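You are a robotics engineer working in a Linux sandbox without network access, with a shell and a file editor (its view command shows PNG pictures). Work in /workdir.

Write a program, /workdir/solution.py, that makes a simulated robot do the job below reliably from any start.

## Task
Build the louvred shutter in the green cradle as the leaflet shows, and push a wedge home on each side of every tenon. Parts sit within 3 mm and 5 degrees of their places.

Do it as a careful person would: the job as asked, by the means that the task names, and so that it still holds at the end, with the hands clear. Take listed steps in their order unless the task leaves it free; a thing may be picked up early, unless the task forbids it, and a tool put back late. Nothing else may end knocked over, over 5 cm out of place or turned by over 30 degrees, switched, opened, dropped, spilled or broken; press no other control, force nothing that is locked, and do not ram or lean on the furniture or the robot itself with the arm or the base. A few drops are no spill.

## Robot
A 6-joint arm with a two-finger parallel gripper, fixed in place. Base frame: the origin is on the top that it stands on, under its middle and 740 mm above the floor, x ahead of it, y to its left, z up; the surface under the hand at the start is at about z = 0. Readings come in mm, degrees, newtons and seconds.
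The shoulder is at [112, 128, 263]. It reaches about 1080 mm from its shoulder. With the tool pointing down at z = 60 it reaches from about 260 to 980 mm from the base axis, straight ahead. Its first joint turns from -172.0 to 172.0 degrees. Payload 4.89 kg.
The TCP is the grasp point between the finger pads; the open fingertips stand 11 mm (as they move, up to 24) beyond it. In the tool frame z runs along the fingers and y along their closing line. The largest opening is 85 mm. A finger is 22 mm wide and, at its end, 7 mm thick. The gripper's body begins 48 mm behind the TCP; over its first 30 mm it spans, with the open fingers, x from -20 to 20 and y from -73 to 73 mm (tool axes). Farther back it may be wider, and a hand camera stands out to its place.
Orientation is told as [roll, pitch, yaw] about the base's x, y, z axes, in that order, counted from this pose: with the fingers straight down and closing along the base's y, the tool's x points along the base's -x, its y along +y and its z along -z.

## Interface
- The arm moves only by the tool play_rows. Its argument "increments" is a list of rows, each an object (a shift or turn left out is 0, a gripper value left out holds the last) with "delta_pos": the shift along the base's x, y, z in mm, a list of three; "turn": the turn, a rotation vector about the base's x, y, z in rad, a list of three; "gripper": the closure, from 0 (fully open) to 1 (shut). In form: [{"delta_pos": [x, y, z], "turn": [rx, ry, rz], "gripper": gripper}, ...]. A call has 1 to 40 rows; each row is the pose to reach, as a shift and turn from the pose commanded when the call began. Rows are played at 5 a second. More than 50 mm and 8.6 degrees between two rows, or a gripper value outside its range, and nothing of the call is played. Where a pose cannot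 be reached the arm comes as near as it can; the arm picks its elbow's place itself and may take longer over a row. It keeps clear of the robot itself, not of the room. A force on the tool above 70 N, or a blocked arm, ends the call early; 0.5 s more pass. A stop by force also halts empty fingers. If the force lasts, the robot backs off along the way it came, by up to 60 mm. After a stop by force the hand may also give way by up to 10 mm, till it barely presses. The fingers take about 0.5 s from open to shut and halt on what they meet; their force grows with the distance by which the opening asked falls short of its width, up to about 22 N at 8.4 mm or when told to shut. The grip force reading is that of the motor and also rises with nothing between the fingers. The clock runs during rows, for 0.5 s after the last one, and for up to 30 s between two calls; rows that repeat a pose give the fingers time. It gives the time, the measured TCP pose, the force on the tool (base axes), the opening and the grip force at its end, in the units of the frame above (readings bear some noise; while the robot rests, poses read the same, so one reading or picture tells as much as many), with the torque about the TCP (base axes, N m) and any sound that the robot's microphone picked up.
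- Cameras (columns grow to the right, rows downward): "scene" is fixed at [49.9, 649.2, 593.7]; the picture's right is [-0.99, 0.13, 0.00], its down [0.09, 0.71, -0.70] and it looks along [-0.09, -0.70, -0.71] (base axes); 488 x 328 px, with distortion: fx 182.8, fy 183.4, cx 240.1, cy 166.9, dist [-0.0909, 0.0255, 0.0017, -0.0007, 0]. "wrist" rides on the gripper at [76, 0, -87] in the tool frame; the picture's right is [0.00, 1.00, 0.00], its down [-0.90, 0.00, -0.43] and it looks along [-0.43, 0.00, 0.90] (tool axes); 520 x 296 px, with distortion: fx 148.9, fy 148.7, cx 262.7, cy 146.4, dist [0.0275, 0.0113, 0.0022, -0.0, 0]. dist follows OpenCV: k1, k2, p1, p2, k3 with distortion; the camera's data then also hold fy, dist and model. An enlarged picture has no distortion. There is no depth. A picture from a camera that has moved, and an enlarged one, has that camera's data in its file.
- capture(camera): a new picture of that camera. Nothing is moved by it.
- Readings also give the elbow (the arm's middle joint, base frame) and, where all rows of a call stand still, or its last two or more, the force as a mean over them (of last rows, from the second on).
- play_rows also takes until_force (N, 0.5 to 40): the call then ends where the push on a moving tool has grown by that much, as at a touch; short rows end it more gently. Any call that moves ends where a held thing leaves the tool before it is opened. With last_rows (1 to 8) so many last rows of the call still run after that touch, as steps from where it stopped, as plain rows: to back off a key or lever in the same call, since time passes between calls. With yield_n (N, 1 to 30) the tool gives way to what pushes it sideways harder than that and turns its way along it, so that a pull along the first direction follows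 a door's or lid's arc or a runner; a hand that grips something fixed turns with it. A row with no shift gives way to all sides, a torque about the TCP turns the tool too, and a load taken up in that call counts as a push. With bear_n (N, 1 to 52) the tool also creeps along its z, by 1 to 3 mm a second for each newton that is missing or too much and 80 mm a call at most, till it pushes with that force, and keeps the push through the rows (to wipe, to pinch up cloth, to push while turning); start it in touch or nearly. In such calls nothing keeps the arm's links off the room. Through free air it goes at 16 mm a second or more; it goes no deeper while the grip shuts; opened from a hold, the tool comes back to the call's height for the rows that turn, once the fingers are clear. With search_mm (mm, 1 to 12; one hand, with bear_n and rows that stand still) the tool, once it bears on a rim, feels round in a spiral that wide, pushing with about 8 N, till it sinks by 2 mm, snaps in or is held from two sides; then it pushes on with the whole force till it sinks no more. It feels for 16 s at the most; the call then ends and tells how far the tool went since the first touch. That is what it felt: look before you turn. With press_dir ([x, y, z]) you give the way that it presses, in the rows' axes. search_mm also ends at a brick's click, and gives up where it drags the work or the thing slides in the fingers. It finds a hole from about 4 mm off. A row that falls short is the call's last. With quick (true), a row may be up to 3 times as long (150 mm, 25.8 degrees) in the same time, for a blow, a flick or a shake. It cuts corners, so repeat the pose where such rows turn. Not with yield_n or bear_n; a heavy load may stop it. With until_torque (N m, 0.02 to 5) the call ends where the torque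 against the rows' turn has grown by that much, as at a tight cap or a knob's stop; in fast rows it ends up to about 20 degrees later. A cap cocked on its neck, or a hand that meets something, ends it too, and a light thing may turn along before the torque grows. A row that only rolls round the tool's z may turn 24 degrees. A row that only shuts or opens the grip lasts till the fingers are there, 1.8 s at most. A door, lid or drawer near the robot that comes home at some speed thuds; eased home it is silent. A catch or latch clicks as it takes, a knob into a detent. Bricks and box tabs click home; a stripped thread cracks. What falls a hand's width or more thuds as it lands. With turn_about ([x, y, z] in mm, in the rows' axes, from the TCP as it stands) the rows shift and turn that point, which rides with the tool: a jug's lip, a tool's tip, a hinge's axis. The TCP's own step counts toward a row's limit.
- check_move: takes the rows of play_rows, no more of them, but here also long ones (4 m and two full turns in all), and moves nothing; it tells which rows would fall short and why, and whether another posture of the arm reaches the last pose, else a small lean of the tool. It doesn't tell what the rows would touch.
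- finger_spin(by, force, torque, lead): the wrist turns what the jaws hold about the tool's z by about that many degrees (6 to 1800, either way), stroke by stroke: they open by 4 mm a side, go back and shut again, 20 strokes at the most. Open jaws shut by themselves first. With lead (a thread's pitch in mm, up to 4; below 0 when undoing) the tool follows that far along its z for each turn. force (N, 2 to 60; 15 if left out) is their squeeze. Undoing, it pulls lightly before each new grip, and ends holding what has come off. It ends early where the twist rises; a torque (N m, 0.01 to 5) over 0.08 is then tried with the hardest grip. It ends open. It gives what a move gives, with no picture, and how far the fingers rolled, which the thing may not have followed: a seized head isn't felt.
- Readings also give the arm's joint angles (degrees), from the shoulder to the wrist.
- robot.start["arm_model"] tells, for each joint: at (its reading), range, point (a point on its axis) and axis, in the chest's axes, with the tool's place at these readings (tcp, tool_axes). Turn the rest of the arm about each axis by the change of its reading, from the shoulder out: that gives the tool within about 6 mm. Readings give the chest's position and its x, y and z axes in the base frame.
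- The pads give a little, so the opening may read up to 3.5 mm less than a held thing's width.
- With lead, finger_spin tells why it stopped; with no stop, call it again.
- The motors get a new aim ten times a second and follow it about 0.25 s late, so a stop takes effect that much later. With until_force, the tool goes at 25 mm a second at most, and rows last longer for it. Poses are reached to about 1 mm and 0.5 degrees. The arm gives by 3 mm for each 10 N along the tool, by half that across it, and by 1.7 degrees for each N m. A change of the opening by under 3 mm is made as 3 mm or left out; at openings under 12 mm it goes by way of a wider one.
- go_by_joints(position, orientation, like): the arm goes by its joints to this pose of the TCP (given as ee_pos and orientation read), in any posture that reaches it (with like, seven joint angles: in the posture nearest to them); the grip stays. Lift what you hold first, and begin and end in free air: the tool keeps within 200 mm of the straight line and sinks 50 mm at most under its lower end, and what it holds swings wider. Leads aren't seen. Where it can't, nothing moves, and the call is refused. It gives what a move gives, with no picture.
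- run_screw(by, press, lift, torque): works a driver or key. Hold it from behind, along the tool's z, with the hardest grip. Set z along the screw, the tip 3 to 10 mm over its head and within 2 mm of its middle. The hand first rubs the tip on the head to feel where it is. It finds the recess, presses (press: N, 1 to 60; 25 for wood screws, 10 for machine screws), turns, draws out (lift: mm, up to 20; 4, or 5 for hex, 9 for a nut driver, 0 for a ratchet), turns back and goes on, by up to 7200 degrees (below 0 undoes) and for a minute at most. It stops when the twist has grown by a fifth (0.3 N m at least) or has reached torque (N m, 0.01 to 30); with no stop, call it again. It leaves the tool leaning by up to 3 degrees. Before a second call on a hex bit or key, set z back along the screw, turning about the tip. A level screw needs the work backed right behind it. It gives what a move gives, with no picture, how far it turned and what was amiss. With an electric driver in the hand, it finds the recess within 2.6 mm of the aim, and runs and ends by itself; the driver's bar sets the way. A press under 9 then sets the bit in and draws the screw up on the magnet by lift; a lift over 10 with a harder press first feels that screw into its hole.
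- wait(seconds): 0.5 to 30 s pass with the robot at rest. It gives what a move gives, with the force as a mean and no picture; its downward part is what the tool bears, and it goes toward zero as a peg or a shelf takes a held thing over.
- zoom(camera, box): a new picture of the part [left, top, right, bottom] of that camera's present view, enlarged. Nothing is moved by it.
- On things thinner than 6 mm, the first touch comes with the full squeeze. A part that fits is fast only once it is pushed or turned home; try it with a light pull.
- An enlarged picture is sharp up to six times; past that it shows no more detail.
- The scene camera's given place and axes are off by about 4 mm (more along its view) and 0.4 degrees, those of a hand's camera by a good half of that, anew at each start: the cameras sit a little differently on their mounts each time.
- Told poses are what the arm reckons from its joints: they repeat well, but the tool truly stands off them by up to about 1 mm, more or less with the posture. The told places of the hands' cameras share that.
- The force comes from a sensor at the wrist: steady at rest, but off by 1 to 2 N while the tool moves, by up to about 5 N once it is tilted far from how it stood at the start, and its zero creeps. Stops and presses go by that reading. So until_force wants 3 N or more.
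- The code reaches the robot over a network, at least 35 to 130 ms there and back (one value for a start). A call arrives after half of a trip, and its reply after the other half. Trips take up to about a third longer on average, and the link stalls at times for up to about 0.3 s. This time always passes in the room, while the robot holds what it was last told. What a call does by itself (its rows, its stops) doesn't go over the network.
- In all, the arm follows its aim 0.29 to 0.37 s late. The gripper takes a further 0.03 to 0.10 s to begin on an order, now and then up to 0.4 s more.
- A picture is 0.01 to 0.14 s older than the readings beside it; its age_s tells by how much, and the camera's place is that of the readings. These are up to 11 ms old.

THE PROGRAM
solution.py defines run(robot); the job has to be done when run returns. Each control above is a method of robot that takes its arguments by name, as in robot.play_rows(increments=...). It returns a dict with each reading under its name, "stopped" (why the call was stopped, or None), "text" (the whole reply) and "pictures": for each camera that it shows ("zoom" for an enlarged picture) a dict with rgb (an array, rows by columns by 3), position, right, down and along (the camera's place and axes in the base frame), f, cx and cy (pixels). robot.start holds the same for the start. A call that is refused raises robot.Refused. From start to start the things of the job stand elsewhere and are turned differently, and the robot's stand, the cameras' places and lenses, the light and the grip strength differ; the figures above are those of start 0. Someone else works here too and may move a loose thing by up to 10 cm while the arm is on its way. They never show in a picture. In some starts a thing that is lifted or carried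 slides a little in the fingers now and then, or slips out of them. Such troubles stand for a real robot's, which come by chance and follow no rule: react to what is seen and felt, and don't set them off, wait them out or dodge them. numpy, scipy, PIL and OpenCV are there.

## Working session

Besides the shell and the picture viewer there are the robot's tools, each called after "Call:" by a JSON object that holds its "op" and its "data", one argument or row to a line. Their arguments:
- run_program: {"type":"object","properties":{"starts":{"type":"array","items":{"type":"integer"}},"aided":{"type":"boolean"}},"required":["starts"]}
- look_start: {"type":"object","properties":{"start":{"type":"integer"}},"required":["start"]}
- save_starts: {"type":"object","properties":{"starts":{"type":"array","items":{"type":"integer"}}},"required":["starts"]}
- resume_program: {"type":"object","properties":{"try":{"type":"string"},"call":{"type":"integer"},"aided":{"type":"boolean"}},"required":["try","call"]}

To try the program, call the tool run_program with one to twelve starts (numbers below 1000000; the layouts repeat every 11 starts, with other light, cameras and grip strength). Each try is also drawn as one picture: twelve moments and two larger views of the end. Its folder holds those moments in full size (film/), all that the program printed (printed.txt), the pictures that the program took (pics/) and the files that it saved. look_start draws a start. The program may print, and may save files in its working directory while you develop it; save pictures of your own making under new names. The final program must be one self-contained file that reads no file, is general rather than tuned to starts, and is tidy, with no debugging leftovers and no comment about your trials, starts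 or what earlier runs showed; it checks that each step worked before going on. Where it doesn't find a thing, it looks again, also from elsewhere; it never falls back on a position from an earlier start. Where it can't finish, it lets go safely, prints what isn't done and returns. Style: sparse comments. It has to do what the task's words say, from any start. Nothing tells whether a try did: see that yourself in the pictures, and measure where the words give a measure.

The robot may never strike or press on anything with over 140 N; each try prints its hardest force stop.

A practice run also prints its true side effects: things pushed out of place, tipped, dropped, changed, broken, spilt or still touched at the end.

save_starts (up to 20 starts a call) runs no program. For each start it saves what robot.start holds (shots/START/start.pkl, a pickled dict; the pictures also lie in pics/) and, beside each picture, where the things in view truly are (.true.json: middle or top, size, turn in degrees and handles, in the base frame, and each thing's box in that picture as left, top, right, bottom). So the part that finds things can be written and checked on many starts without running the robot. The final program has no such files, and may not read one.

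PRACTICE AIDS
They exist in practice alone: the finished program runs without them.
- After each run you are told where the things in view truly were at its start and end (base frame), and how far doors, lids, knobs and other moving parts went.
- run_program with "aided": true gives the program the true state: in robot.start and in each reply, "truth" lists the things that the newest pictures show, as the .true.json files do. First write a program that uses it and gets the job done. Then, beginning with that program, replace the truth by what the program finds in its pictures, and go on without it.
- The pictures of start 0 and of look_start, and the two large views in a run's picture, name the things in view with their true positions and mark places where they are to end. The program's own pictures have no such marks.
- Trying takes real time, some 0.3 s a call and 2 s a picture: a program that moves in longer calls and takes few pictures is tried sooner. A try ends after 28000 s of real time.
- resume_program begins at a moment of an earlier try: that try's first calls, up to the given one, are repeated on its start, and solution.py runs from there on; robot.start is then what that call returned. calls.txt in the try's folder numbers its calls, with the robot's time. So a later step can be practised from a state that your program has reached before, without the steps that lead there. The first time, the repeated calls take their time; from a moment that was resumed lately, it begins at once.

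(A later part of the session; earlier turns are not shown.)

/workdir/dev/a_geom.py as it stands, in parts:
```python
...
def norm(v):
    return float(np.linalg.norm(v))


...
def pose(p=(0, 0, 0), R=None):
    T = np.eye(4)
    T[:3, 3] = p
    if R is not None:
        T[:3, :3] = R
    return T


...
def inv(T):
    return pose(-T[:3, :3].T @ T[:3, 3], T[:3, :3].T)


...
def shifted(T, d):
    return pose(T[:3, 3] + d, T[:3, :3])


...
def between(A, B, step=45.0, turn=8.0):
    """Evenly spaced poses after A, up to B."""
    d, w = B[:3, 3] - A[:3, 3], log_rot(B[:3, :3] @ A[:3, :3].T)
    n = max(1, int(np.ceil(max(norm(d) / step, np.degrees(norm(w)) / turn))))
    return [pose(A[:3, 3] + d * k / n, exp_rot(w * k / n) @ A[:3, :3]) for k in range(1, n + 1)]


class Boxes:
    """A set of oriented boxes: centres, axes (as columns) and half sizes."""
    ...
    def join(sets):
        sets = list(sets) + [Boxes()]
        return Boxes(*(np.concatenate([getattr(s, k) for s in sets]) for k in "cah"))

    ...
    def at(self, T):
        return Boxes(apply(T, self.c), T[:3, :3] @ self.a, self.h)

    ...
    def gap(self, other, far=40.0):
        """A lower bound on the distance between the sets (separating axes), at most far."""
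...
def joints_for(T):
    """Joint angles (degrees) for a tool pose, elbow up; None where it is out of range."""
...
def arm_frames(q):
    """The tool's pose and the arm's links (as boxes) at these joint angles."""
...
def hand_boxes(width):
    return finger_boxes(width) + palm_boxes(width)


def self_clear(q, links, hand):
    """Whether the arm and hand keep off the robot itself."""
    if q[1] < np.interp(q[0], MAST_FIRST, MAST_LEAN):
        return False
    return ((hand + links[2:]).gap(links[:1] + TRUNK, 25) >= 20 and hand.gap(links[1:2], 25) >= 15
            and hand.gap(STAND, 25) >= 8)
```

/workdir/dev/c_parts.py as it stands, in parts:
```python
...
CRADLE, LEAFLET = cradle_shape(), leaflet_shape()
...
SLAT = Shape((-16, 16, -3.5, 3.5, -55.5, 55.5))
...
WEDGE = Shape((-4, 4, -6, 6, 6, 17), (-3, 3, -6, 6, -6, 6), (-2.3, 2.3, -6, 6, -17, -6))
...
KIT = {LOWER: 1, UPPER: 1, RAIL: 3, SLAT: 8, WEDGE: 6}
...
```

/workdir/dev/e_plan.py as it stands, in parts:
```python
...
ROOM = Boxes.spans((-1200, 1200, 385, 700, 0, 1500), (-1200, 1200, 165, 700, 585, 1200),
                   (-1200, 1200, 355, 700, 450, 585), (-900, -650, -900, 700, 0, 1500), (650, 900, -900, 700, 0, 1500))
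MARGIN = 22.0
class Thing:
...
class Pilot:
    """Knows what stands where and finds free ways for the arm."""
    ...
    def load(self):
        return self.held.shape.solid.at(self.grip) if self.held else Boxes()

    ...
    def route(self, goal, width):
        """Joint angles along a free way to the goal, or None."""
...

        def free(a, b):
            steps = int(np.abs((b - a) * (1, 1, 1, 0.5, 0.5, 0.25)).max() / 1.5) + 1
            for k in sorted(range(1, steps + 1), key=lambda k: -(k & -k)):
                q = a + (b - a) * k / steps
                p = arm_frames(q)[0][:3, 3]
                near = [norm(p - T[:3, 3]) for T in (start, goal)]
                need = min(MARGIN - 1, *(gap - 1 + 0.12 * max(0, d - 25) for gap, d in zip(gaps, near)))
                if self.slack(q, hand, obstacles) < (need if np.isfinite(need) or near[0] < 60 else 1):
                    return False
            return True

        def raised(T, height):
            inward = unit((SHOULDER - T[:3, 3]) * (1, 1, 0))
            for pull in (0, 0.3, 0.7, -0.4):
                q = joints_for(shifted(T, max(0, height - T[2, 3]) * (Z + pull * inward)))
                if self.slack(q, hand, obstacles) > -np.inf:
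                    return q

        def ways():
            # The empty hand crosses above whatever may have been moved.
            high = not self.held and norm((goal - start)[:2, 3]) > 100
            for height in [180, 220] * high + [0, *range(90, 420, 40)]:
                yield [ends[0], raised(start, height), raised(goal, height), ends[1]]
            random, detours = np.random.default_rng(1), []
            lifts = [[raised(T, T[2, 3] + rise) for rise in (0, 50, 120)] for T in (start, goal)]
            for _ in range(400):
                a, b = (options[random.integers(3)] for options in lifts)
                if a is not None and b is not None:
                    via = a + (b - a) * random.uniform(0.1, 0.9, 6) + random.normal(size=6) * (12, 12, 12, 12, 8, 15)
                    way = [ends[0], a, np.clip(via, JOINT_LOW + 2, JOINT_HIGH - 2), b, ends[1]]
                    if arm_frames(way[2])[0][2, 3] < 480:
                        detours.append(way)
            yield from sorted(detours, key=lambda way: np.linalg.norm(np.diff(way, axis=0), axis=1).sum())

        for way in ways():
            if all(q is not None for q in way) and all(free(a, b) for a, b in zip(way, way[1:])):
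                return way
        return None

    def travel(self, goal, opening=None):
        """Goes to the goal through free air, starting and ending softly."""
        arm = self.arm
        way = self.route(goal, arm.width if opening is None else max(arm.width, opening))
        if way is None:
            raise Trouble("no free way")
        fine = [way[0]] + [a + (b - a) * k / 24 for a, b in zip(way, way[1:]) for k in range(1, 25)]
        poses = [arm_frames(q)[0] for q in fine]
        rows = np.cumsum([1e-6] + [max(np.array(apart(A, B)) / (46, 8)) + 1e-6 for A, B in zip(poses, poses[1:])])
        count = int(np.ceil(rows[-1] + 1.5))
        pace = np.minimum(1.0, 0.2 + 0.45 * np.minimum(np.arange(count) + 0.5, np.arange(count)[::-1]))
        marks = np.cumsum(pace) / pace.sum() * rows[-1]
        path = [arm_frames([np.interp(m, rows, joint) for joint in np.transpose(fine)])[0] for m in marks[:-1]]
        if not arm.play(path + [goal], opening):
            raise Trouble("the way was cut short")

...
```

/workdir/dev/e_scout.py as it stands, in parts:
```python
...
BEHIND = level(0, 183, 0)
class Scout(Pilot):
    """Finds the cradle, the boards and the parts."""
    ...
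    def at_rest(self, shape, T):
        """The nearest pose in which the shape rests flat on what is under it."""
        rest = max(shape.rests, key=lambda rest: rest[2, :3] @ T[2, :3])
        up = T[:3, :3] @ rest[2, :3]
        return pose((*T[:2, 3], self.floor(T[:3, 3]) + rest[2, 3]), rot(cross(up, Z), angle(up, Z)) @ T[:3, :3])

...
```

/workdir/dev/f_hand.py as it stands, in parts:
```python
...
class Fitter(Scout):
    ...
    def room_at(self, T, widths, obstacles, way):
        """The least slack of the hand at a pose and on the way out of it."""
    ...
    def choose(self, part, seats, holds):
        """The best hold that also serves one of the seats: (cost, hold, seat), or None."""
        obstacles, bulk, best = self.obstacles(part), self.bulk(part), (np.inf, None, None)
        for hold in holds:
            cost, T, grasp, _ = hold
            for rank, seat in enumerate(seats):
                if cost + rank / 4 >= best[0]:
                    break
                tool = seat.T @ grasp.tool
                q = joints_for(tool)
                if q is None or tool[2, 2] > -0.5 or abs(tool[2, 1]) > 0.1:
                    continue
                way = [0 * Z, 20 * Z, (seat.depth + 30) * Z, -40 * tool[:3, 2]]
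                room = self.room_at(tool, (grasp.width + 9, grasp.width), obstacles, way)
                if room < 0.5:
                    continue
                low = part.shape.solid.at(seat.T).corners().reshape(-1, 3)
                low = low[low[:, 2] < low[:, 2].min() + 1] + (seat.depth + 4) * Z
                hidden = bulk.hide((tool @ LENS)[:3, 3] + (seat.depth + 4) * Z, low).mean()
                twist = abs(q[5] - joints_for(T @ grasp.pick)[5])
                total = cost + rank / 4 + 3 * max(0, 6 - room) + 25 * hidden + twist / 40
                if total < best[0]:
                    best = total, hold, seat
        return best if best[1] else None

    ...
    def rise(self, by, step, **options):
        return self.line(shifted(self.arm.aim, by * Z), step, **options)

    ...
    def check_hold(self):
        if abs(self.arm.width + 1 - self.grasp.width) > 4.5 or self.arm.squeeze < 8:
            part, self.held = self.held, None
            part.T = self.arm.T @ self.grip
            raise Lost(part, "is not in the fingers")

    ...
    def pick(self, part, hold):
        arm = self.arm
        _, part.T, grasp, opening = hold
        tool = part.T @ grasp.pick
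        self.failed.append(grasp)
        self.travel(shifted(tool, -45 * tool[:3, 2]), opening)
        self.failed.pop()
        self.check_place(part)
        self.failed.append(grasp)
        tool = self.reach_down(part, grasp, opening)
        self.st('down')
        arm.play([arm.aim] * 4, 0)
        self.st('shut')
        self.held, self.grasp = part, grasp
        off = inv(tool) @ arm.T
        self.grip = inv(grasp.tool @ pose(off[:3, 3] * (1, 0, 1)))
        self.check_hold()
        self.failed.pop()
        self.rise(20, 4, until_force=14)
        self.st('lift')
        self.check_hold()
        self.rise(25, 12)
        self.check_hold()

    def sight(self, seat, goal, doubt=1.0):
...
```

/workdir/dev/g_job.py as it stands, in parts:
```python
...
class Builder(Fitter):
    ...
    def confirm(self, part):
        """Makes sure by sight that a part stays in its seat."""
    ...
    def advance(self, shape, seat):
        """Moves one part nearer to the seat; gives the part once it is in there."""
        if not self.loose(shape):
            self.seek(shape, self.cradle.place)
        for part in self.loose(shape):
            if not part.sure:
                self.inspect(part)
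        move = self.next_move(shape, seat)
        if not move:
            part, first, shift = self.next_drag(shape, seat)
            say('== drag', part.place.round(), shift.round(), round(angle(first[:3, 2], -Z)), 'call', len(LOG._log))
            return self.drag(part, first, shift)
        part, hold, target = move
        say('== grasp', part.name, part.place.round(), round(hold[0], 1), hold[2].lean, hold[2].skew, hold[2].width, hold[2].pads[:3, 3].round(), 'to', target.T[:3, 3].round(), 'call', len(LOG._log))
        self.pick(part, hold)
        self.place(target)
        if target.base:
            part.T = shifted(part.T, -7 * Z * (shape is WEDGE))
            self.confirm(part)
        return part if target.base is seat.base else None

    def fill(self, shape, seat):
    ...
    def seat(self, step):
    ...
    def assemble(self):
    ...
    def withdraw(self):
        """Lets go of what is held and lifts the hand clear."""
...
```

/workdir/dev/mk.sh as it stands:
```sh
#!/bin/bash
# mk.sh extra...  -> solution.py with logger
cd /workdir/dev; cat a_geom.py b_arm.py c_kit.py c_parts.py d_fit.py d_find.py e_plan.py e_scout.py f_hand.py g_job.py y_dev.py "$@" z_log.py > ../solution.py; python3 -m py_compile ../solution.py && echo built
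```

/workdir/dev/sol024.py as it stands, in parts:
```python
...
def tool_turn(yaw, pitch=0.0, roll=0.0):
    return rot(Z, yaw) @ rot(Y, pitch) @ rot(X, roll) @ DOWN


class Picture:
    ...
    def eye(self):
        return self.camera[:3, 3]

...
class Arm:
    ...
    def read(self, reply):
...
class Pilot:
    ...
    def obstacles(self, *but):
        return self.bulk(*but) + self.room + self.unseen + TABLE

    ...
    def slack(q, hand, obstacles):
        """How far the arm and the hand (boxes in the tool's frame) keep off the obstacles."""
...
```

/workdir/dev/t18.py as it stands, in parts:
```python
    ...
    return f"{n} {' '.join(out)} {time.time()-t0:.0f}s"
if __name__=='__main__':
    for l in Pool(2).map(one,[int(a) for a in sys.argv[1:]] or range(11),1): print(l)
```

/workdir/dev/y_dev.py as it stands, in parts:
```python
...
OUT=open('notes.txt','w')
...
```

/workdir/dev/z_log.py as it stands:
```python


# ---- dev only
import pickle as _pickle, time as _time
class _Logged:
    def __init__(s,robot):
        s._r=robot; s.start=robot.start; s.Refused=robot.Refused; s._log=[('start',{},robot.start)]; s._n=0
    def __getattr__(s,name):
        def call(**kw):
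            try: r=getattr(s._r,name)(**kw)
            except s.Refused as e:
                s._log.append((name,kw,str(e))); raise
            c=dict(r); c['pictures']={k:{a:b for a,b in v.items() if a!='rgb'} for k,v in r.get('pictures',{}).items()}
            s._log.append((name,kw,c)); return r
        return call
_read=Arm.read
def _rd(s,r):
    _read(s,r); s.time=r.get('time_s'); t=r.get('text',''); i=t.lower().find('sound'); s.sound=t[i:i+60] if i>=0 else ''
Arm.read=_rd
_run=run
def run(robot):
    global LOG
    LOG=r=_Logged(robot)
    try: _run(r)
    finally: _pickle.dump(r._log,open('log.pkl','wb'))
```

```bash
cd /workdir/dev && python3 - <<'E'
s=open('e_plan.py').read()
s=s.replace("        way = self.route(goal, arm.width if opening is None else max(arm.width, opening))\n","        width = arm.width if opening is None else opening\n        way = self.route(goal, width)\n")
s=s.replace("        if not arm.play(path + [goal], opening):","        if not arm.play([arm.aim] * 2 * (width < arm.width - 10) + path + [goal], opening):")
open('e_plan.py','w').write(s)
E
cat > dry.py <<'E'
# kinematic dry run of the whole job on the offline worlds
import lib,sys,time,pickle,traceback,os
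from lib import *
from multiprocessing import Pool
WS=pickle.load(open('/workdir/dev/worlds.pkl','rb')); OUT=[]
class _L: _log=[]
lib.LOG=_L; lib.save_state=lambda p:None; lib.fm=lambda T:''
lib.say=lambda *a: OUT.append(' '.join(map(str,a))) if str(a[0])[:2]=='!!' else None
Pilot.st=lambda *a:None
class F:
    def __init__(s,sh,T,*a,**k): s.T=T; s.support=.8; s.count=50; s.doubt=0
lib.Fit=F
class Pic:
    def __init__(s,T): s.tool=T
class A(Arm):
    def __init__(s): s.width=s.opening=85.; s.aim=s.T=pose((500,0,300),tool_turn(0)); s.q=joints_for(s.T); s.mount=np.eye(4); s.force=np.zeros(3); s.squeeze=20; s.stopped=None; s.rows_=0
    def play(s,path,opening=None,**o):
        if opening is not None: s.opening=opening
        p=s.p; s.stopped=None
        if s.opening or not p.held: s.width=s.opening
        fr=sys._getframe(1); names=[]
        while fr and len(names)<3: names.append(fr.f_code.co_name); fr=fr.f_back
        if names[0]=='pick' and opening==0: s.width=sys._getframe(1).f_locals['grasp'].width
        for T in path:
            for U in between(s.aim,T,49,8.5):
                q=joints_for(U); s.rows_+=1
                if q is None: OUT.append(f'LIMIT {names} {U[:3,3].round()}'); continue
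                s.q=q; hand=hand_boxes(s.width).at(U); links=arm_frames(q)[1]
                if not self_clear(q,links,hand): OUT.append(f'SELF {names} {U[:3,3].round()}')
                for t in p.things:
                    if t is not p.held and norm(t.place-U[:3,3])>t.shape.size*.9*(t.shape in KIT)+12*(t.shape in KIT) and (hand+links[1:]).gap(t.solid,2)<-.7 and not (t.shape is CRADLE and 0): OUT.append(f'HIT {t.name} {names} {U[:3,3].round()}')
            s.aim=s.T=T
        return True
    def picture(s,*a): return Pic(s.T)
def touch(s,depth): s.arm.stopped='x'; return True
def bear(s,f,d): pass
def rec(s,part,pics): pass
Fitter.touch=touch; Fitter.bear=bear; Scout.recognise=rec
def seek(s,shape,near): raise StopIteration
Scout.seek=seek
def press(s,top,f,old=Fitter.press): old(s,top,f); return 0
Fitter.press=press
def drag(s,part,first,shift,old=Fitter.drag):
    T=part.T; s.arm.force[2]=7; old(s,part,first,shift); s.arm.force[2]=0; part.T=shifted(T,.9*shift)
Fitter.drag=drag
def reach(s,part,grasp,o,old=Fitter.reach_down): old(s,part,grasp,o); s.arm.play([part.T@grasp.pick]); return s.arm.T
Fitter.reach_down=reach
def one(n):
    OUT.clear(); t0=time.time(); a=A(); a.p=p=Builder(a); p.things=[Thing(getattr(lib,k),T) for k,T in WS[n]]; p.cradle=p.things[0]; p.site=p.things[1].T@inv(BEHIND); p.room=ROOM.at(p.site)
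    for t in p.things[4:]:
        t.sure=t.shape is SLAT
        if t.shape is WEDGE and abs(t.T[2,2])<.12: t.T=p.at_rest(WEDGE,t.T)
    try: p.assemble(); p.withdraw()
    except StopIteration: OUT.append('ran out')
    except Exception: OUT.append(traceback.format_exc(limit=-2))
    return f"{n} done {len(p.done)} rows {a.rows_} {time.time()-t0:.0f}s "+' | '.join(list(dict.fromkeys(OUT))[:6])
if __name__=='__main__':
    for l in Pool(2).map(one,[int(a) for a in sys.argv[1:]] or range(11),1): print(l.replace("'",""))
E
time OMP_NUM_THREADS=1 python3 dry.py
```

```text
0 done 2 rows 663 13s !! Trouble(no free way) call 0 None | Traceback (most recent call last):
  File "/workdir/dev/f_hand.py", line 247, in insert
    self.travel(hover @ inv(self.grip))
    ~~~~~~~~~~~^^^^^^^^^^^^^^^^^^^^^^^^
  File "/workdir/dev/e_plan.py", line 107, in travel
    raise Trouble("no free way")
lib.Trouble: no free way

1 done 2 rows 646 9s !! Trouble(no free way) call 0 None | Traceback (most recent call last):
  File "/workdir/dev/f_hand.py", line 247, in insert
    self.travel(hover @ inv(self.grip))
    ~~~~~~~~~~~^^^^^^^^^^^^^^^^^^^^^^^^
  File "/workdir/dev/e_plan.py", line 107, in travel
    raise Trouble("no free way")
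lib.Trouble: no free way

2 done 2 rows 663 13s !! Trouble(no free way) call 0 None | Traceback (most recent call last):
  File "/workdir/dev/f_hand.py", line 247, in insert
    self.travel(hover @ inv(self.grip))
    ~~~~~~~~~~~^^^^^^^^^^^^^^^^^^^^^^^^
  File "/workdir/dev/e_plan.py", line 107, in travel
    raise Trouble("no free way")
lib.Trouble: no free way

3 done 18 rows 2021 25s !! Trouble(no free way) call 0 None | SELF [line, release, place] [430.  38. 172.] | SELF [line, release, place] [429.  36. 176.] | SELF [line, release, place] [425.  33. 187.] | ran out
4 done 2 rows 670 9s !! Trouble(no free way) call 0 None | Traceback (most recent call last):
  File "/workdir/dev/f_hand.py", line 247, in insert
    self.travel(hover @ inv(self.grip))
    ~~~~~~~~~~~^^^^^^^^^^^^^^^^^^^^^^^^
  File "/workdir/dev/e_plan.py", line 107, in travel
    raise Trouble("no free way")
lib.Trouble: no free way

5 done 2 rows 658 13s !! Trouble(no free way) call 0 None | Traceback (most recent call last):
  File "/workdir/dev/f_hand.py", line 247, in insert
    self.travel(hover @ inv(self.grip))
    ~~~~~~~~~~~^^^^^^^^^^^^^^^^^^^^^^^^
  File "/workdir/dev/e_plan.py", line 107, in travel
    raise Trouble("no free way")
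lib.Trouble: no free way

6 done 2 rows 655 9s !! Trouble(no free way) call 0 None | Traceback (most recent call last):
  File "/workdir/dev/f_hand.py", line 247, in insert
    self.travel(hover @ inv(self.grip))
    ~~~~~~~~~~~^^^^^^^^^^^^^^^^^^^^^^^^
  File "/workdir/dev/e_plan.py", line 107, in travel
    raise Trouble("no free way")
lib.Trouble: no free way

7 done 13 rows 1696 17s SELF [line, rise, pick] [184. -72.  78.] | SELF [line, rise, pick] [184. -72.  86.] | !! Trouble(no free way) call 0 None | SELF [line, rise, release] [184. -72.  86.] | SELF [release, put_away, fill] [184. -72.  86.] | SELF [line, release, put_away] [187. -72.  89.]
8 done 1 rows 607 13s !! Trouble(no free way) call 0 None | Traceback (most recent call last):
  File "/workdir/dev/f_hand.py", line 247, in insert
    self.travel(hover @ inv(self.grip))
    ~~~~~~~~~~~^^^^^^^^^^^^^^^^^^^^^^^^
  File "/workdir/dev/e_plan.py", line 107, in travel
    raise Trouble("no free way")
lib.Trouble: no free way

9 done 2 rows 629 13s !! Trouble(no free way) call 0 None | Traceback (most recent call last):
  File "/workdir/dev/f_hand.py", line 247, in insert
    self.travel(hover @ inv(self.grip))
    ~~~~~~~~~~~^^^^^^^^^^^^^^^^^^^^^^^^
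  File "/workdir/dev/e_plan.py", line 107, in travel
    raise Trouble("no free way")
lib.Trouble: no free way

10 done 2 rows 643 10s !! Trouble(no free way) call 0 None | Traceback (most recent call last):
  File "/workdir/dev/f_hand.py", line 247, in insert
    self.travel(hover @ inv(self.grip))
    ~~~~~~~~~~~^^^^^^^^^^^^^^^^^^^^^^^^
  File "/workdir/dev/e_plan.py", line 107, in travel
    raise Trouble("no free way")
lib.Trouble: no free way

real	1m12.344s
user	2m22.276s
sys	0m0.066s
```

```bash
cd /workdir/dev && cat > t44.py <<'E'
import dry
from dry import *
old=Pilot.travel
def travel(s,goal,opening=None):
    try: old(s,goal,opening)
    except Trouble:
        hand=hand_boxes(s.arm.width)+s.load(); print(sys._getframe(1).f_code.co_name,s.held and s.held.name,len(s.done))
        for T in (s.arm.aim,goal):
            q=joints_for(T); print(' ',fmt(T),q if q is None else q.round(),s.slack(q,hand,s.obstacles()),s.slack(q,hand_boxes(s.arm.width),Boxes()),[(t.name,round(hand.at(T).gap(t.solid))) for t in s.things if t is not s.held and hand.at(T).gap(t.solid)<20])
        raise StopIteration
Pilot.travel=travel
for n in sys.argv[1:]: one(int(n))
E
OMP_NUM_THREADS=1 python3 t44.py 0 1 8 7 3
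```

```text
insert slat 2
  [410.15 -82.55 167.07] rv[167.85  65.01   0.  ] [-35.  -6. 141. 135.  90. 103.] 22.0 22.0 []
  [368.78 111.38 188.07] rv[127.16 127.4    0.  ] [ -4. -15. 143. 129.  90.  86.] -4.17157287525384 22.0 [('slat', -4)]
insert slat 2
  [337.4   21.39 167.07] rv[166.28 -68.94   0.  ] [ -24.  -22.  151.  129.   90. -159.] 22.0 22.0 []
  [532.53  53.01 188.07] rv[ 1.8e+02 -4.0e-02  0.0e+00] [-10.   8. 123. 130.  90. 170.] -4.171572875253753 22.0 [('slat', -4)]
insert slat 1
  [514.09 -44.81 166.75] rv[  65.46 -155.59    6.88] [-17.  11. 121. 127. 101. -62.] 22.0 22.0 []
  [237.6  167.29 187.75] rv[ 121.62 -120.34   12.78] [ 22. -25. 148. 119. 101. -68.] -inf -inf []
insert wedge 13
  [184.21 -71.84  86.03] rv[  -1.44 -141.99   -0.49] [-44.   1. 156. 127. 115. -36.] -inf -inf []
  [530.31   9.06 235.52] rv[ -55.17 -132.75  -19.  ] [-23.  19.  98.  81.  76.  18.] 22.0 22.0 []
pick None 9
  [262.84 547.26  52.62] rv[148.86 -27.4   51.78] [ 72.  45.  96. 123. 129. -81.] 22.0 22.0 []
  [ 19.96 273.88 152.41] rv[147.53 -75.07  32.71] [ 84.  -3. 139. 117. 106. -39.] 14.49999999999991 22.0 [('rail', 14)]
```

```bash
cd /workdir/dev && python3 - <<'E'
s=open('e_plan.py').read()
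s=s.replace("        def free(a, b):\n","        def free(a, b, margin):\n")
s=s.replace("need = min(MARGIN - 1, *(gap - 1 + 0.12 * max(0, d - 25) for gap, d in zip(gaps, near)))","need = min(margin, *(min(gap - 1, margin / 2) + 0.12 * max(0, d - 25) for gap, d in zip(gaps, near)))")
s=s.replace("for pull in (0, 0.3, 0.7, -0.4):","for pull in (0, 0.3, 0.7, -0.4, -1):")
s=s.replace("""            lifts = [[raised(T, T[2, 3] + rise) for rise in (0, 50, 120)] for T in (start, goal)]
            for _ in range(400):
                a, b = (options[random.integers(3)] for options in lifts)""","""            lifts = [[raised(T, T[2, 3] + rise) for rise in (0, 50, 120)] + [joints_for(shifted(T, -60 * T[:3, 2]))]
                     for T in (start, goal)]
            for _ in range(400):
                a, b = (options[random.integers(4)] for options in lifts)""")
s=s.replace("""        for way in ways():
            if all(q is not None for q in way) and all(free(a, b) for a, b in zip(way, way[1:])):
                return way
""","""        for margin in (MARGIN - 1, 9):
            for way in ways():
                if all(q is not None for q in way) and all(free(a, b, margin) for a, b in zip(way, way[1:])):
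                    return way
""")
open('e_plan.py','w').write(s)
s=open('f_hand.py').read()
s=s.replace("way = [0 * Z, 20 * Z, (seat.depth + 30) * Z, -40 * tool[:3, 2]]","way = [0 * Z, 20 * Z, (seat.depth + 30) * Z + seat.hover, 15 * Z - 40 * tool[:3, 2]]")
s=s.replace("""        self.rise(25, 12)
        self.check_hold()
""","""        if self.room_at(arm.aim, [arm.width], self.obstacles(), [25 * Z]) > 1:
            self.rise(25, 12)
            self.check_hold()
""")
open('f_hand.py','w').write(s)
s=open('g_job.py').read()
s=s.replace("""        if target.base:
            part.T = shifted(part.T, -7 * Z * (shape is WEDGE))
            self.confirm(part)
        return part if target.base is seat.base else None
""","""        there = target.base is seat.base
        if target.base:
            part.T = shifted((seat if there else target).T, -(7 if there else 3) * Z * (shape is WEDGE))
            self.confirm(part)
        return part if there else None
""")
open('g_job.py','w').write(s)
E
sed -i 's/OUT.append(traceback.format_exc(limit=-2))/OUT.append(traceback.format_exc(limit=-1).replace("\\n","")[-150:])/' dry.py
time OMP_NUM_THREADS=1 python3 dry.py
```

```text
0 done 19 rows 2065 21s SELF [line, rise, press] [262. 233. 236.]
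1 done 19 rows 2351 23s 
2 done 19 rows 2224 23s SELF [line, rise, press] [262. 233. 236.]
3 done 18 rows 1954 22s SELF [line, release, place] [430.  38. 172.] | SELF [line, release, place] [429.  36. 176.] | SELF [line, release, place] [425.  33. 187.] | ran out
4 done 17 rows 1945 16s ran out
5 done 19 rows 2092 22s SELF [line, rise, press] [206. 217. 253.]
6 done 19 rows 2324 20s 
7 done 19 rows 2284 21s !! Trouble(no free way) call 0 None
8 done 19 rows 2628 35s 
9 done 18 rows 1849 19s ran out
10 done 19 rows 2241 31s 
real	2m18.698s
user	4m13.045s
sys	0m0.068s
```

```bash
cd /workdir/dev && ./mk.sh
```

```text
built
```

Call:
{"op": "run_program", "data": {
  "starts": [22,21],
  "aided": true
}}

```text
start 22: the program ran to its end; ended at 1111 s after 696 calls; force stops 9, the hardest at 115 N; side effects: none; picture: runs/026_start22/film.png
truly, at the start (base frame, mm): lower stile middle [55.0, 393.0, 23.0], turned 45.0 degrees; upper stile middle [23.0, 533.0, 22.0], turned 52.0 degrees; tenoned rail middle [44.0, 250.0, 76.0], turned -45.0 degrees; tenoned rail middle [121.0, 329.0, 76.0], turned -45.0 degrees; tenoned rail middle [238.0, 490.0, 67.0], turned -174.0 degrees; oak slat middle [407.0, -85.0, 64.0], turned -48.0 degrees; oak slat middle [453.0, -135.0, 64.0], turned -48.0 degrees; oak slat middle [466.0, -31.0, 64.0], turned -48.0 degrees; oak slat middle [512.0, -81.0, 64.0], turned -48.0 degrees; oak slat middle [526.0, 23.0, 64.0], turned -48.0 degrees; oak slat middle [571.0, -27.0, 64.0], turned -48.0 degrees; oak slat middle [585.0, 77.0, 64.0], turned -48.0 degrees; oak slat middle [631.0, 26.0, 64.0], turned -48.0 degrees; small walnut wedge middle [345.0, -240.0, 17.0], turned -24.0 degrees; small walnut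 wedge middle [538.0, -217.0, 25.0], turned -63.0 degrees; small walnut wedge middle [629.0, 79.0, 25.0], turned 155.0 degrees
truly, at the end (base frame, mm): lower stile middle [312.0, 184.0, 29.0], turned -45.0 degrees; upper stile middle [312.0, 184.0, 149.0], turned -45.0 degrees; tenoned rail middle [214.0, 281.0, 98.0], turned -45.0 degrees; tenoned rail middle [410.0, 86.0, 98.0], turned -45.0 degrees; tenoned rail middle [312.0, 184.0, 98.0], turned 135.0 degrees; oak slat middle [288.0, 207.0, 86.0], turned 0.0 degrees; oak slat middle [335.0, 161.0, 86.0], turned 0.0 degrees; oak slat middle [254.0, 241.0, 86.0], turned 0.0 degrees; oak slat middle [271.0, 224.0, 86.0], turned 0.0 degrees; oak slat middle [352.0, 144.0, 86.0], turned 0.0 degrees; oak slat middle [237.0, 258.0, 86.0], turned 0.0 degrees; oak slat middle [386.0, 109.0, 86.0], turned 0.0 degrees; oak slat middle [369.0, 127.0, 86.0], turned 0.0 degrees; small walnut wedge middle [400.0, 96.0, 163.0], turned -44.0 degrees; small walnut wedge middle [303.0, 193.0, 163.0], turned -45.0 degrees; small walnut wedge middle [205.0, 291.0, 163.0], turned 135.0 degrees
The shutter is built and wedged.

start 21: the program ran to its end; ended at 690 s after 441 calls; force stops 0; side effects: none; picture: runs/026_start21/film.png
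truly, at the start (base frame, mm): lower stile middle [823.0, 377.0, 23.0], turned -42.0 degrees; upper stile middle [872.0, 432.0, 23.0], turned -42.0 degrees; tenoned rail middle [679.0, 382.0, 76.0], turned -132.0 degrees; tenoned rail middle [761.0, 308.0, 76.0], turned -132.0 degrees; tenoned rail middle [843.0, 235.0, 76.0], turned -132.0 degrees; oak slat middle [336.0, 25.0, 64.0], turned -135.0 degrees; oak slat middle [288.0, -23.0, 64.0], turned -135.0 degrees; oak slat middle [392.0, -32.0, 64.0], turned -135.0 degrees; oak slat middle [344.0, -80.0, 64.0], turned -135.0 degrees; oak slat middle [449.0, -88.0, 64.0], turned -135.0 degrees; oak slat middle [401.0, -136.0, 64.0], turned -135.0 degrees; oak slat middle [506.0, -145.0, 64.0], turned -135.0 degrees; oak slat middle [457.0, -193.0, 64.0], turned -135.0 degrees; small walnut wedge middle [291.0, -93.0, 25.0], turned -66.0 degrees; small walnut wedge middle [301.0, 119.0, 17.0], turned 25.0 degrees; small walnut wedge middle [282.0, -211.0, 17.0], turned 164.0 degrees
truly, at the end (base frame, mm): lower stile middle [609.0, 113.0, 29.0], turned -135.0 degrees; upper stile middle [609.0, 113.0, 149.0], turned -135.0 degrees; tenoned rail middle [511.0, 16.0, 98.0], turned -135.0 degrees; tenoned rail middle [609.0, 113.0, 98.0], turned -135.0 degrees; tenoned rail middle [707.0, 211.0, 98.0], turned -135.0 degrees; oak slat middle [534.0, 39.0, 86.0], turned 90.0 degrees; oak slat middle [683.0, 187.0, 86.0], turned -90.0 degrees; oak slat middle [551.0, 56.0, 86.0], turned -90.0 degrees; oak slat middle [666.0, 171.0, 86.0], turned -90.0 degrees; oak slat middle [568.0, 73.0, 86.0], turned -90.0 degrees; oak slat middle [649.0, 153.0, 86.0], turned -90.0 degrees; oak slat middle [585.0, 90.0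, 86.0], turned -90.0 degrees; oak slat middle [632.0, 136.0, 86.0], turned -90.0 degrees; small walnut wedge middle [291.0, -93.0, 25.0], turned -66.0 degrees; small walnut wedge middle [301.0, 119.0, 17.0], turned 25.0 degrees; small walnut wedge middle [282.0, -211.0, 17.0], turned 164.0 degrees
Stopped: no place to look from
Not done: 6 x wedge not fitted; 6 x wedge not pushed home
```

```bash
cd /workdir/runs; grep -n -E '^(!!|==|stile|after)' 026_start22/notes.txt | cut -c1-120 | tail -42; echo; tail -32 026_start22/notes.txt | cut -c1-150
```

```text
20:== grasp lower stile [ 56. 394.  23.] 0.0 0 0 34 [0. 0. 0.] to [311. 185.  29.] call 41
39:after [ 0.1 -0.3 0. ][-0. -0. -0.1] 0.87 122
40:stile [-0.2 0.4 29. ][ 0. 0. -0.1] 0.86
59:== grasp slat [572. -27.  63.] 0.0 0 0 32 [ 0.  0. 43.] to [237. 259.  86.] call 93
87:after [ 0.7 -0.5 0. ][ 0.6 0.1 -0.1] 0.62 149
89:== grasp slat [467. -31.  63.] 6.0 0 0 32 [ 0. -4. 43.] to [254. 242.  86.] call 129
135:after [-0.8 -0.2 0. ][-0.6 -0.1 -0.2] 0.78 151
137:== grasp slat [513. -81.  63.] 6.0 0 0 32 [ 0. -4. 43.] to [271. 225.  86.] call 182
152:after [-0.3 0.2 0. ][-1.2 -0.1 -0.2] 0.78 150
154:== grasp slat [408. -84.  63.] 6.0 0 0 32 [ 0. -4. 43.] to [288. 208.  86.] call 204
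170:after [-0.3 -1.1 0. ][-0.3 -0.1 -0.1] 0.79 151
172:== grasp slat [ 454. -135.   63.] 0.0 0 0 32 [ 0.  0. 43.] to [335. 162.  86.] call 227
198:after [ 1.3 -0.7 0. ][0.9 0. 0.2] 0.66 151
200:== grasp slat [526.  23.  63.] 6.0 0 0 32 [ 0. -4. 43.] to [352. 145.  86.] call 261
219:after [ 0.3 -0.2 0. ][-0.7 -0.1 0.2] 0.78 153
221:== grasp slat [631.  27.  63.] 6.0 0 0 32 [ 0. -4. 43.] to [369. 128.  86.] call 287
237:after [ 0.2 -0. 0. ][-0.9 -0.1 0.5] 0.79 151
239:== grasp slat [586.  77.  63.] 6.0 0 0 32 [ 0. -4. 43.] to [386. 111.  86.] call 310
255:after [0.2 0.1 0. ][-1. -0.2 -0.1] 0.79 154
258:== grasp rail [ 44. 251.  75.] 12.5 25 0 34 [ 1.  0. 22.] to [214. 283.  98.] call 337
274:after [-0.6 -1.2 0. ][ 0. 0.5 -0. ] 0.59 208
276:== grasp rail [238. 490.  67.] 6.0 12 0 34 [-0.  0. 22.] to [312. 185.  98.] call 360
297:after [0.8 0.4 0. ][-0. -0. 0.2] 0.68 195
299:== grasp rail [121. 329.  75.] 0.0 0 0 34 [ 0.  0. 22.] to [409.  87.  98.] call 388
346:after [ 0.7 -0.4 0. ][ 0. -0.9 -0.5] 0.68 162
349:== grasp upper stile [ 23. 533.  22.] 0.0 0 0 34 [0. 0. 0.] to [312. 185. 149.] call 447
367:after [0.7 0.1 0. ][ 0. 0. -0.1] 0.82 58
368:stile [ 0.9 -0.1 149. ][0. 0. 0.] 0.75
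385:== grasp wedge [707.   5.  25.] 12.5 25 0 11.6 [-2.  0. 15.] to [224. 272. 170.] call 513
398:after [0.4 1.1 8. ][-2.2 0.4 -0.7] 0.74 28
400:== grasp wedge [630.  79.  25.] 12.5 25 0 11.6 [ 2.  0. 15.] to [205. 291. 170.] call 534
413:after [ 0.2 0.9 -0.7][-1.2 0.3 -0.2] 0.83 28
415:== grasp wedge [657.  -1.  25.] 0.0 0 0 11.6 [ 0.  0. 15.] to [322. 174. 170.] call 555
427:after [ 1.5 -0.9 3.1][-0.6 -1.5 0.2] 0.8 34
429:== grasp wedge [ 538. -217.   25.] 0.0 0 0 11.6 [ 0.  0. 15.] to [302. 193. 170.] call 576
440:after [0.3 0.3 1.5][ 1.8 -1.6 -0.5] 0.78 34
442:== grasp wedge [ 568. -171.   25.] 0.0 0 0 11.6 [ 0.  0. 15.] to [419.  77. 170.] call 595
455:after [0.7 1.3 0.4][ 0.1 1.1 -1.1] 0.8 31
457:== grasp wedge [ 345. -241.   17.] 0.0 0 0 11.6 [ 0.  0. 15.] to [400.  96. 170.] call 616
469:after [-2.8 0.8 2.5][-2.4 5.2 -0.2] 0.78 34

-- state 655 done 19
    touch h=0.4 t 1042 aim-p [0. 0. 0.] F [-1.7  0.   1.8] w 0.0 stopped in row 18: the force on the tool 
    bear h=0.3 t 1044 aim-p [-0.4 -0.1 -4.7] F [-3.2  0.3 15. ] w 0.0  
    bear h=0.5 t 1045 aim-p [-1.2 -0.3 -9.5] F [-4.1  0.5 25.8] w 0.0  
    bear h=0.7 t 1047 aim-p [ -2.   -0.5 -14.3] F [-5.4  1.  39.1] w 0.0  
    bear h=0.8 t 1048 aim-p [ -2.7  -0.7 -17.8] F [-6.4  1.5 50. ] w 0.0  
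    bear h=0.9 t 1049 aim-p [ -3.1  -0.9 -19.7] F [-6.1  2.8 54.5] w 0.0  
    retouch h=0.3 t 1053 aim-p [0. 0. 0.] F [-1.4  0.3  2.4] w 0.0 stopped in row 4: the force on the tool  
-- state 665 done 19
    touch h=0.3 t 1060 aim-p [0. 0. 0.] F [-0.7 -0.1  1.4] w 0.0 stopped in row 17: the force on the tool 
    bear h=0.3 t 1061 aim-p [-0.1 -0.1 -4.7] F [-1.7  0.5 14.1] w 0.0  
    bear h=0.4 t 1063 aim-p [-0.6 -0.7 -9.6] F [-4.3 -0.1 26. ] w 0.0  
    bear h=0.5 t 1064 aim-p [ -1.2  -1.2 -14.5] F [-5.8 -0.2 38.9] w 0.0  
    bear h=0.6 t 1066 aim-p [ -1.8  -1.6 -18.1] F [-6.5  0.2 49.5] w 0.0  
    bear h=0.7 t 1067 aim-p [ -2.8  -1.7 -20. ] F [-7.5  2.  54.9] w 0.0  
    retouch h=0.4 t 1071 aim-p [0. 0. 0.] F [-0.6 -0.1  1.6] w 0.0 stopped in row 5: the force on the tool  
-- state 675 done 19
    touch h=0.4 t 1078 aim-p [0. 0. 0.] F [-1.5  0.3  1.3] w 0.0 stopped in row 18: the force on the tool 
    bear h=0.4 t 1080 aim-p [-0.7 -0.1 -4.6] F [-2.6  1.  15.4] w 0.0  
    bear h=0.7 t 1082 aim-p [-1.6 -0.5 -9.3] F [-3.1  0.2 24.8] w 0.0  
    bear h=1.1 t 1083 aim-p [ -2.5  -0.  -13.9] F [-2.5  1.6 37. ] w 0.0  
    bear h=1.3 t 1085 aim-p [ -3.9   0.3 -18. ] F [-3.2  0.6 46.8] w 0.0  
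    bear h=1.3 t 1086 aim-p [ -4.6   0.4 -20. ] F [-2.3 -0.8 52.4] w 0.0  
    retouch h=0.3 t 1090 aim-p [0. 0. 0.] F [-1.4  0.6  1.6] w 0.0 stopped in row 5: the force on the tool  
-- state 685 done 19
    touch h=0.4 t 1096 aim-p [0. 0. 0.] F [-1.4  0.1  1.4] w 0.0 stopped in row 17: the force on the tool 
    bear h=0.3 t 1098 aim-p [-0.1 -0.2 -4.7] F [-2.2 -0.6 14. ] w 0.0  
    bear h=0.6 t 1100 aim-p [-0.8  0.  -9.4] F [-2.7 -0.3 24.8] w 0.0  
    bear h=0.9 t 1101 aim-p [ -2.4   0.5 -14.1] F [-3.5 -0.2 38.1] w 0.0  
    bear h=0.9 t 1103 aim-p [ -2.4   0.5 -18.1] F [-3.6  0.8 48.2] w 0.0  
    bear h=1.0 t 1104 aim-p [ -3.    0.3 -20. ] F [-3.8  0.7 53.8] w 0.0  
    retouch h=0.4 t 1108 aim-p [0. 0. 0.] F [-2.   0.5  1.6] w 0.0 stopped in row 4: the force on the tool  
```

```bash
cd /workdir/runs && grep -E '^(!!|stile|hunt wedge|inspect)' 026_start21/notes.txt | cut -c1-170; tail -22 026_start21/notes.txt | cut -c1-130
```

```text
hunt wedge 0.89 [290.8 -92.6 25.4][ 2.2 0.8 -65.1]
hunt wedge 0.84 [ 359.7 -264.3 23.9][ -0.6 -2.5 -110.1]
hunt wedge 0.84 [ 360.3 -165. 25.2][ -0.1 -1.5 -53.5]
hunt wedge 0.81 [ 283.2 -210.8 18.5][-1.2 0.4 -7.3]
hunt wedge 0.7 [300.3 121.6 18.3][ 0.7 -2.9 17.2]
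hunt wedge 0.31 [1253.2 374.1 3.7][101.7 -34.2 98.8]
inspect lower stile 0.95 ['0.87+0.95', '0.87+0.95'] [821.5 376.9 23.1][ 0. -0. -41.7] tilt 0.0
stile [ 0.1 -0. 29. ][ 0. 0. -0.1] 0.87
inspect upper stile 0.85 ['0.86+0.86', '0.86+0.85'] [870.4 432.2 23.2][ 0. -0. -41.7] tilt 0.0
stile [ -0.3 0.5 149. ][ 0. 0. -0.2] 0.84
inspect wedge 0.95 ['0.77+0.94', '0.46+0.84', '0.38+0.58', '0.51+0.58'] [290.8 -93.1 24.9][ 0. -0. 114.2] tilt 0.0
inspect wedge 0.96 ['0.78+0.94', '0.79+0.94', '0.38+0.50', '0.49+0.61'] [ 358.2 -263.4 24.7][ 0. 0. 81.] tilt 0.0
inspect wedge 0.91 ['0.80+0.90', '0.80+0.90', '0.45+0.58', '0.49+0.52'] [ 359.9 -165.3 25.2][ 0. 0. -59.7] tilt 0.0
inspect wedge 0.95 ['0.78+0.93', '0.81+0.93', '0.42+0.56', '0.48+0.56'] [ 281.8 -211. 16.4][ -0. 0. -15.2] tilt 0.0
inspect wedge 0.96 ['0.76+0.95', '0.77+0.94', '0.37+0.64', '0.46+0.65'] [300.1 118.6 17.6][-0. -0. 25.] tilt 0.0
!! Trouble('no place to look from') call 441 None
!! Trouble('no place to look from') call 441 None
!! Trouble('no place to look from') call 441 None
!! Trouble('no place to look from') call 441 None
!! Trouble('no place to look from') call 441 None
!! Trouble('no place to look from') call 441 None
!! Trouble('no place to look from') call 441 None
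    bear h=0.1 t 630 aim-p [-0.3  0.3 -4.9] F [-3.5 -0.8 13.3] w 0.0  
    bear h=0.2 t 631 aim-p [-0.4  0.5 -7. ] F [-3.5 -1.7 18.4] w 0.0  
    bear h=0.2 t 632 aim-p [-0.6  0.7 -9. ] F [-4.5 -2.3 22.8] w 0.0  
    retouch h=-1.1 t 636 aim-p [0. 0. 0.] F [-0.8  0.6  1.2] w 0.0 stopped in row 5: the force on the tool  
    touch h=-0.9 t 643 aim-p [0. 0. 0.] F [-0.6 -0.4  1.3] w 0.0 stopped in row 19: the force on the tool 
    bear h=0.1 t 645 aim-p [-0.2  0.2 -4.9] F [-3.2 -1.1 12. ] w 0.0  
    bear h=0.1 t 646 aim-p [-0.4  0.3 -7.6] F [-4.1 -2.3 18.6] w 0.0  
    bear h=0.1 t 647 aim-p [-0.5  0.3 -9.6] F [-4.  -2.8 20.9] w 0.0  
    retouch h=-1.2 t 650 aim-p [0. 0. 0.] F [-0.7 -0.4  1.3] w 0.0 stopped in row 6: the force on the tool  
-- state 420 done 13
inspect wedge 0.95 ['0.77+0.94', '0.46+0.84', '0.38+0.58', '0.51+0.58'] [290.8 -93.1 24.9][ 0. -0. 114.2] tilt 0.0
inspect wedge 0.96 ['0.78+0.94', '0.79+0.94', '0.38+0.50', '0.49+0.61'] [ 358.2 -263.4 24.7][ 0. 0. 81.] tilt 0.0
inspect wedge 0.91 ['0.80+0.90', '0.80+0.90', '0.45+0.58', '0.49+0.52'] [ 359.9 -165.3 25.2][ 0. 0. -59.7] tilt 0.0
inspect wedge 0.95 ['0.78+0.93', '0.81+0.93', '0.42+0.56', '0.48+0.56'] [ 281.8 -211. 16.4][ -0. 0. -15.2] tilt 0.0
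inspect wedge 0.96 ['0.76+0.95', '0.77+0.94', '0.37+0.64', '0.46+0.65'] [300.1 118.6 17.6][-0. -0. 25.] tilt 0.0
!! Trouble('no place to look from') call 441 None
!! Trouble('no place to look from') call 441 None
!! Trouble('no place to look from') call 441 None
!! Trouble('no place to look from') call 441 None
!! Trouble('no place to look from') call 441 None
!! Trouble('no place to look from') call 441 None
!! Trouble('no place to look from') call 441 None
```

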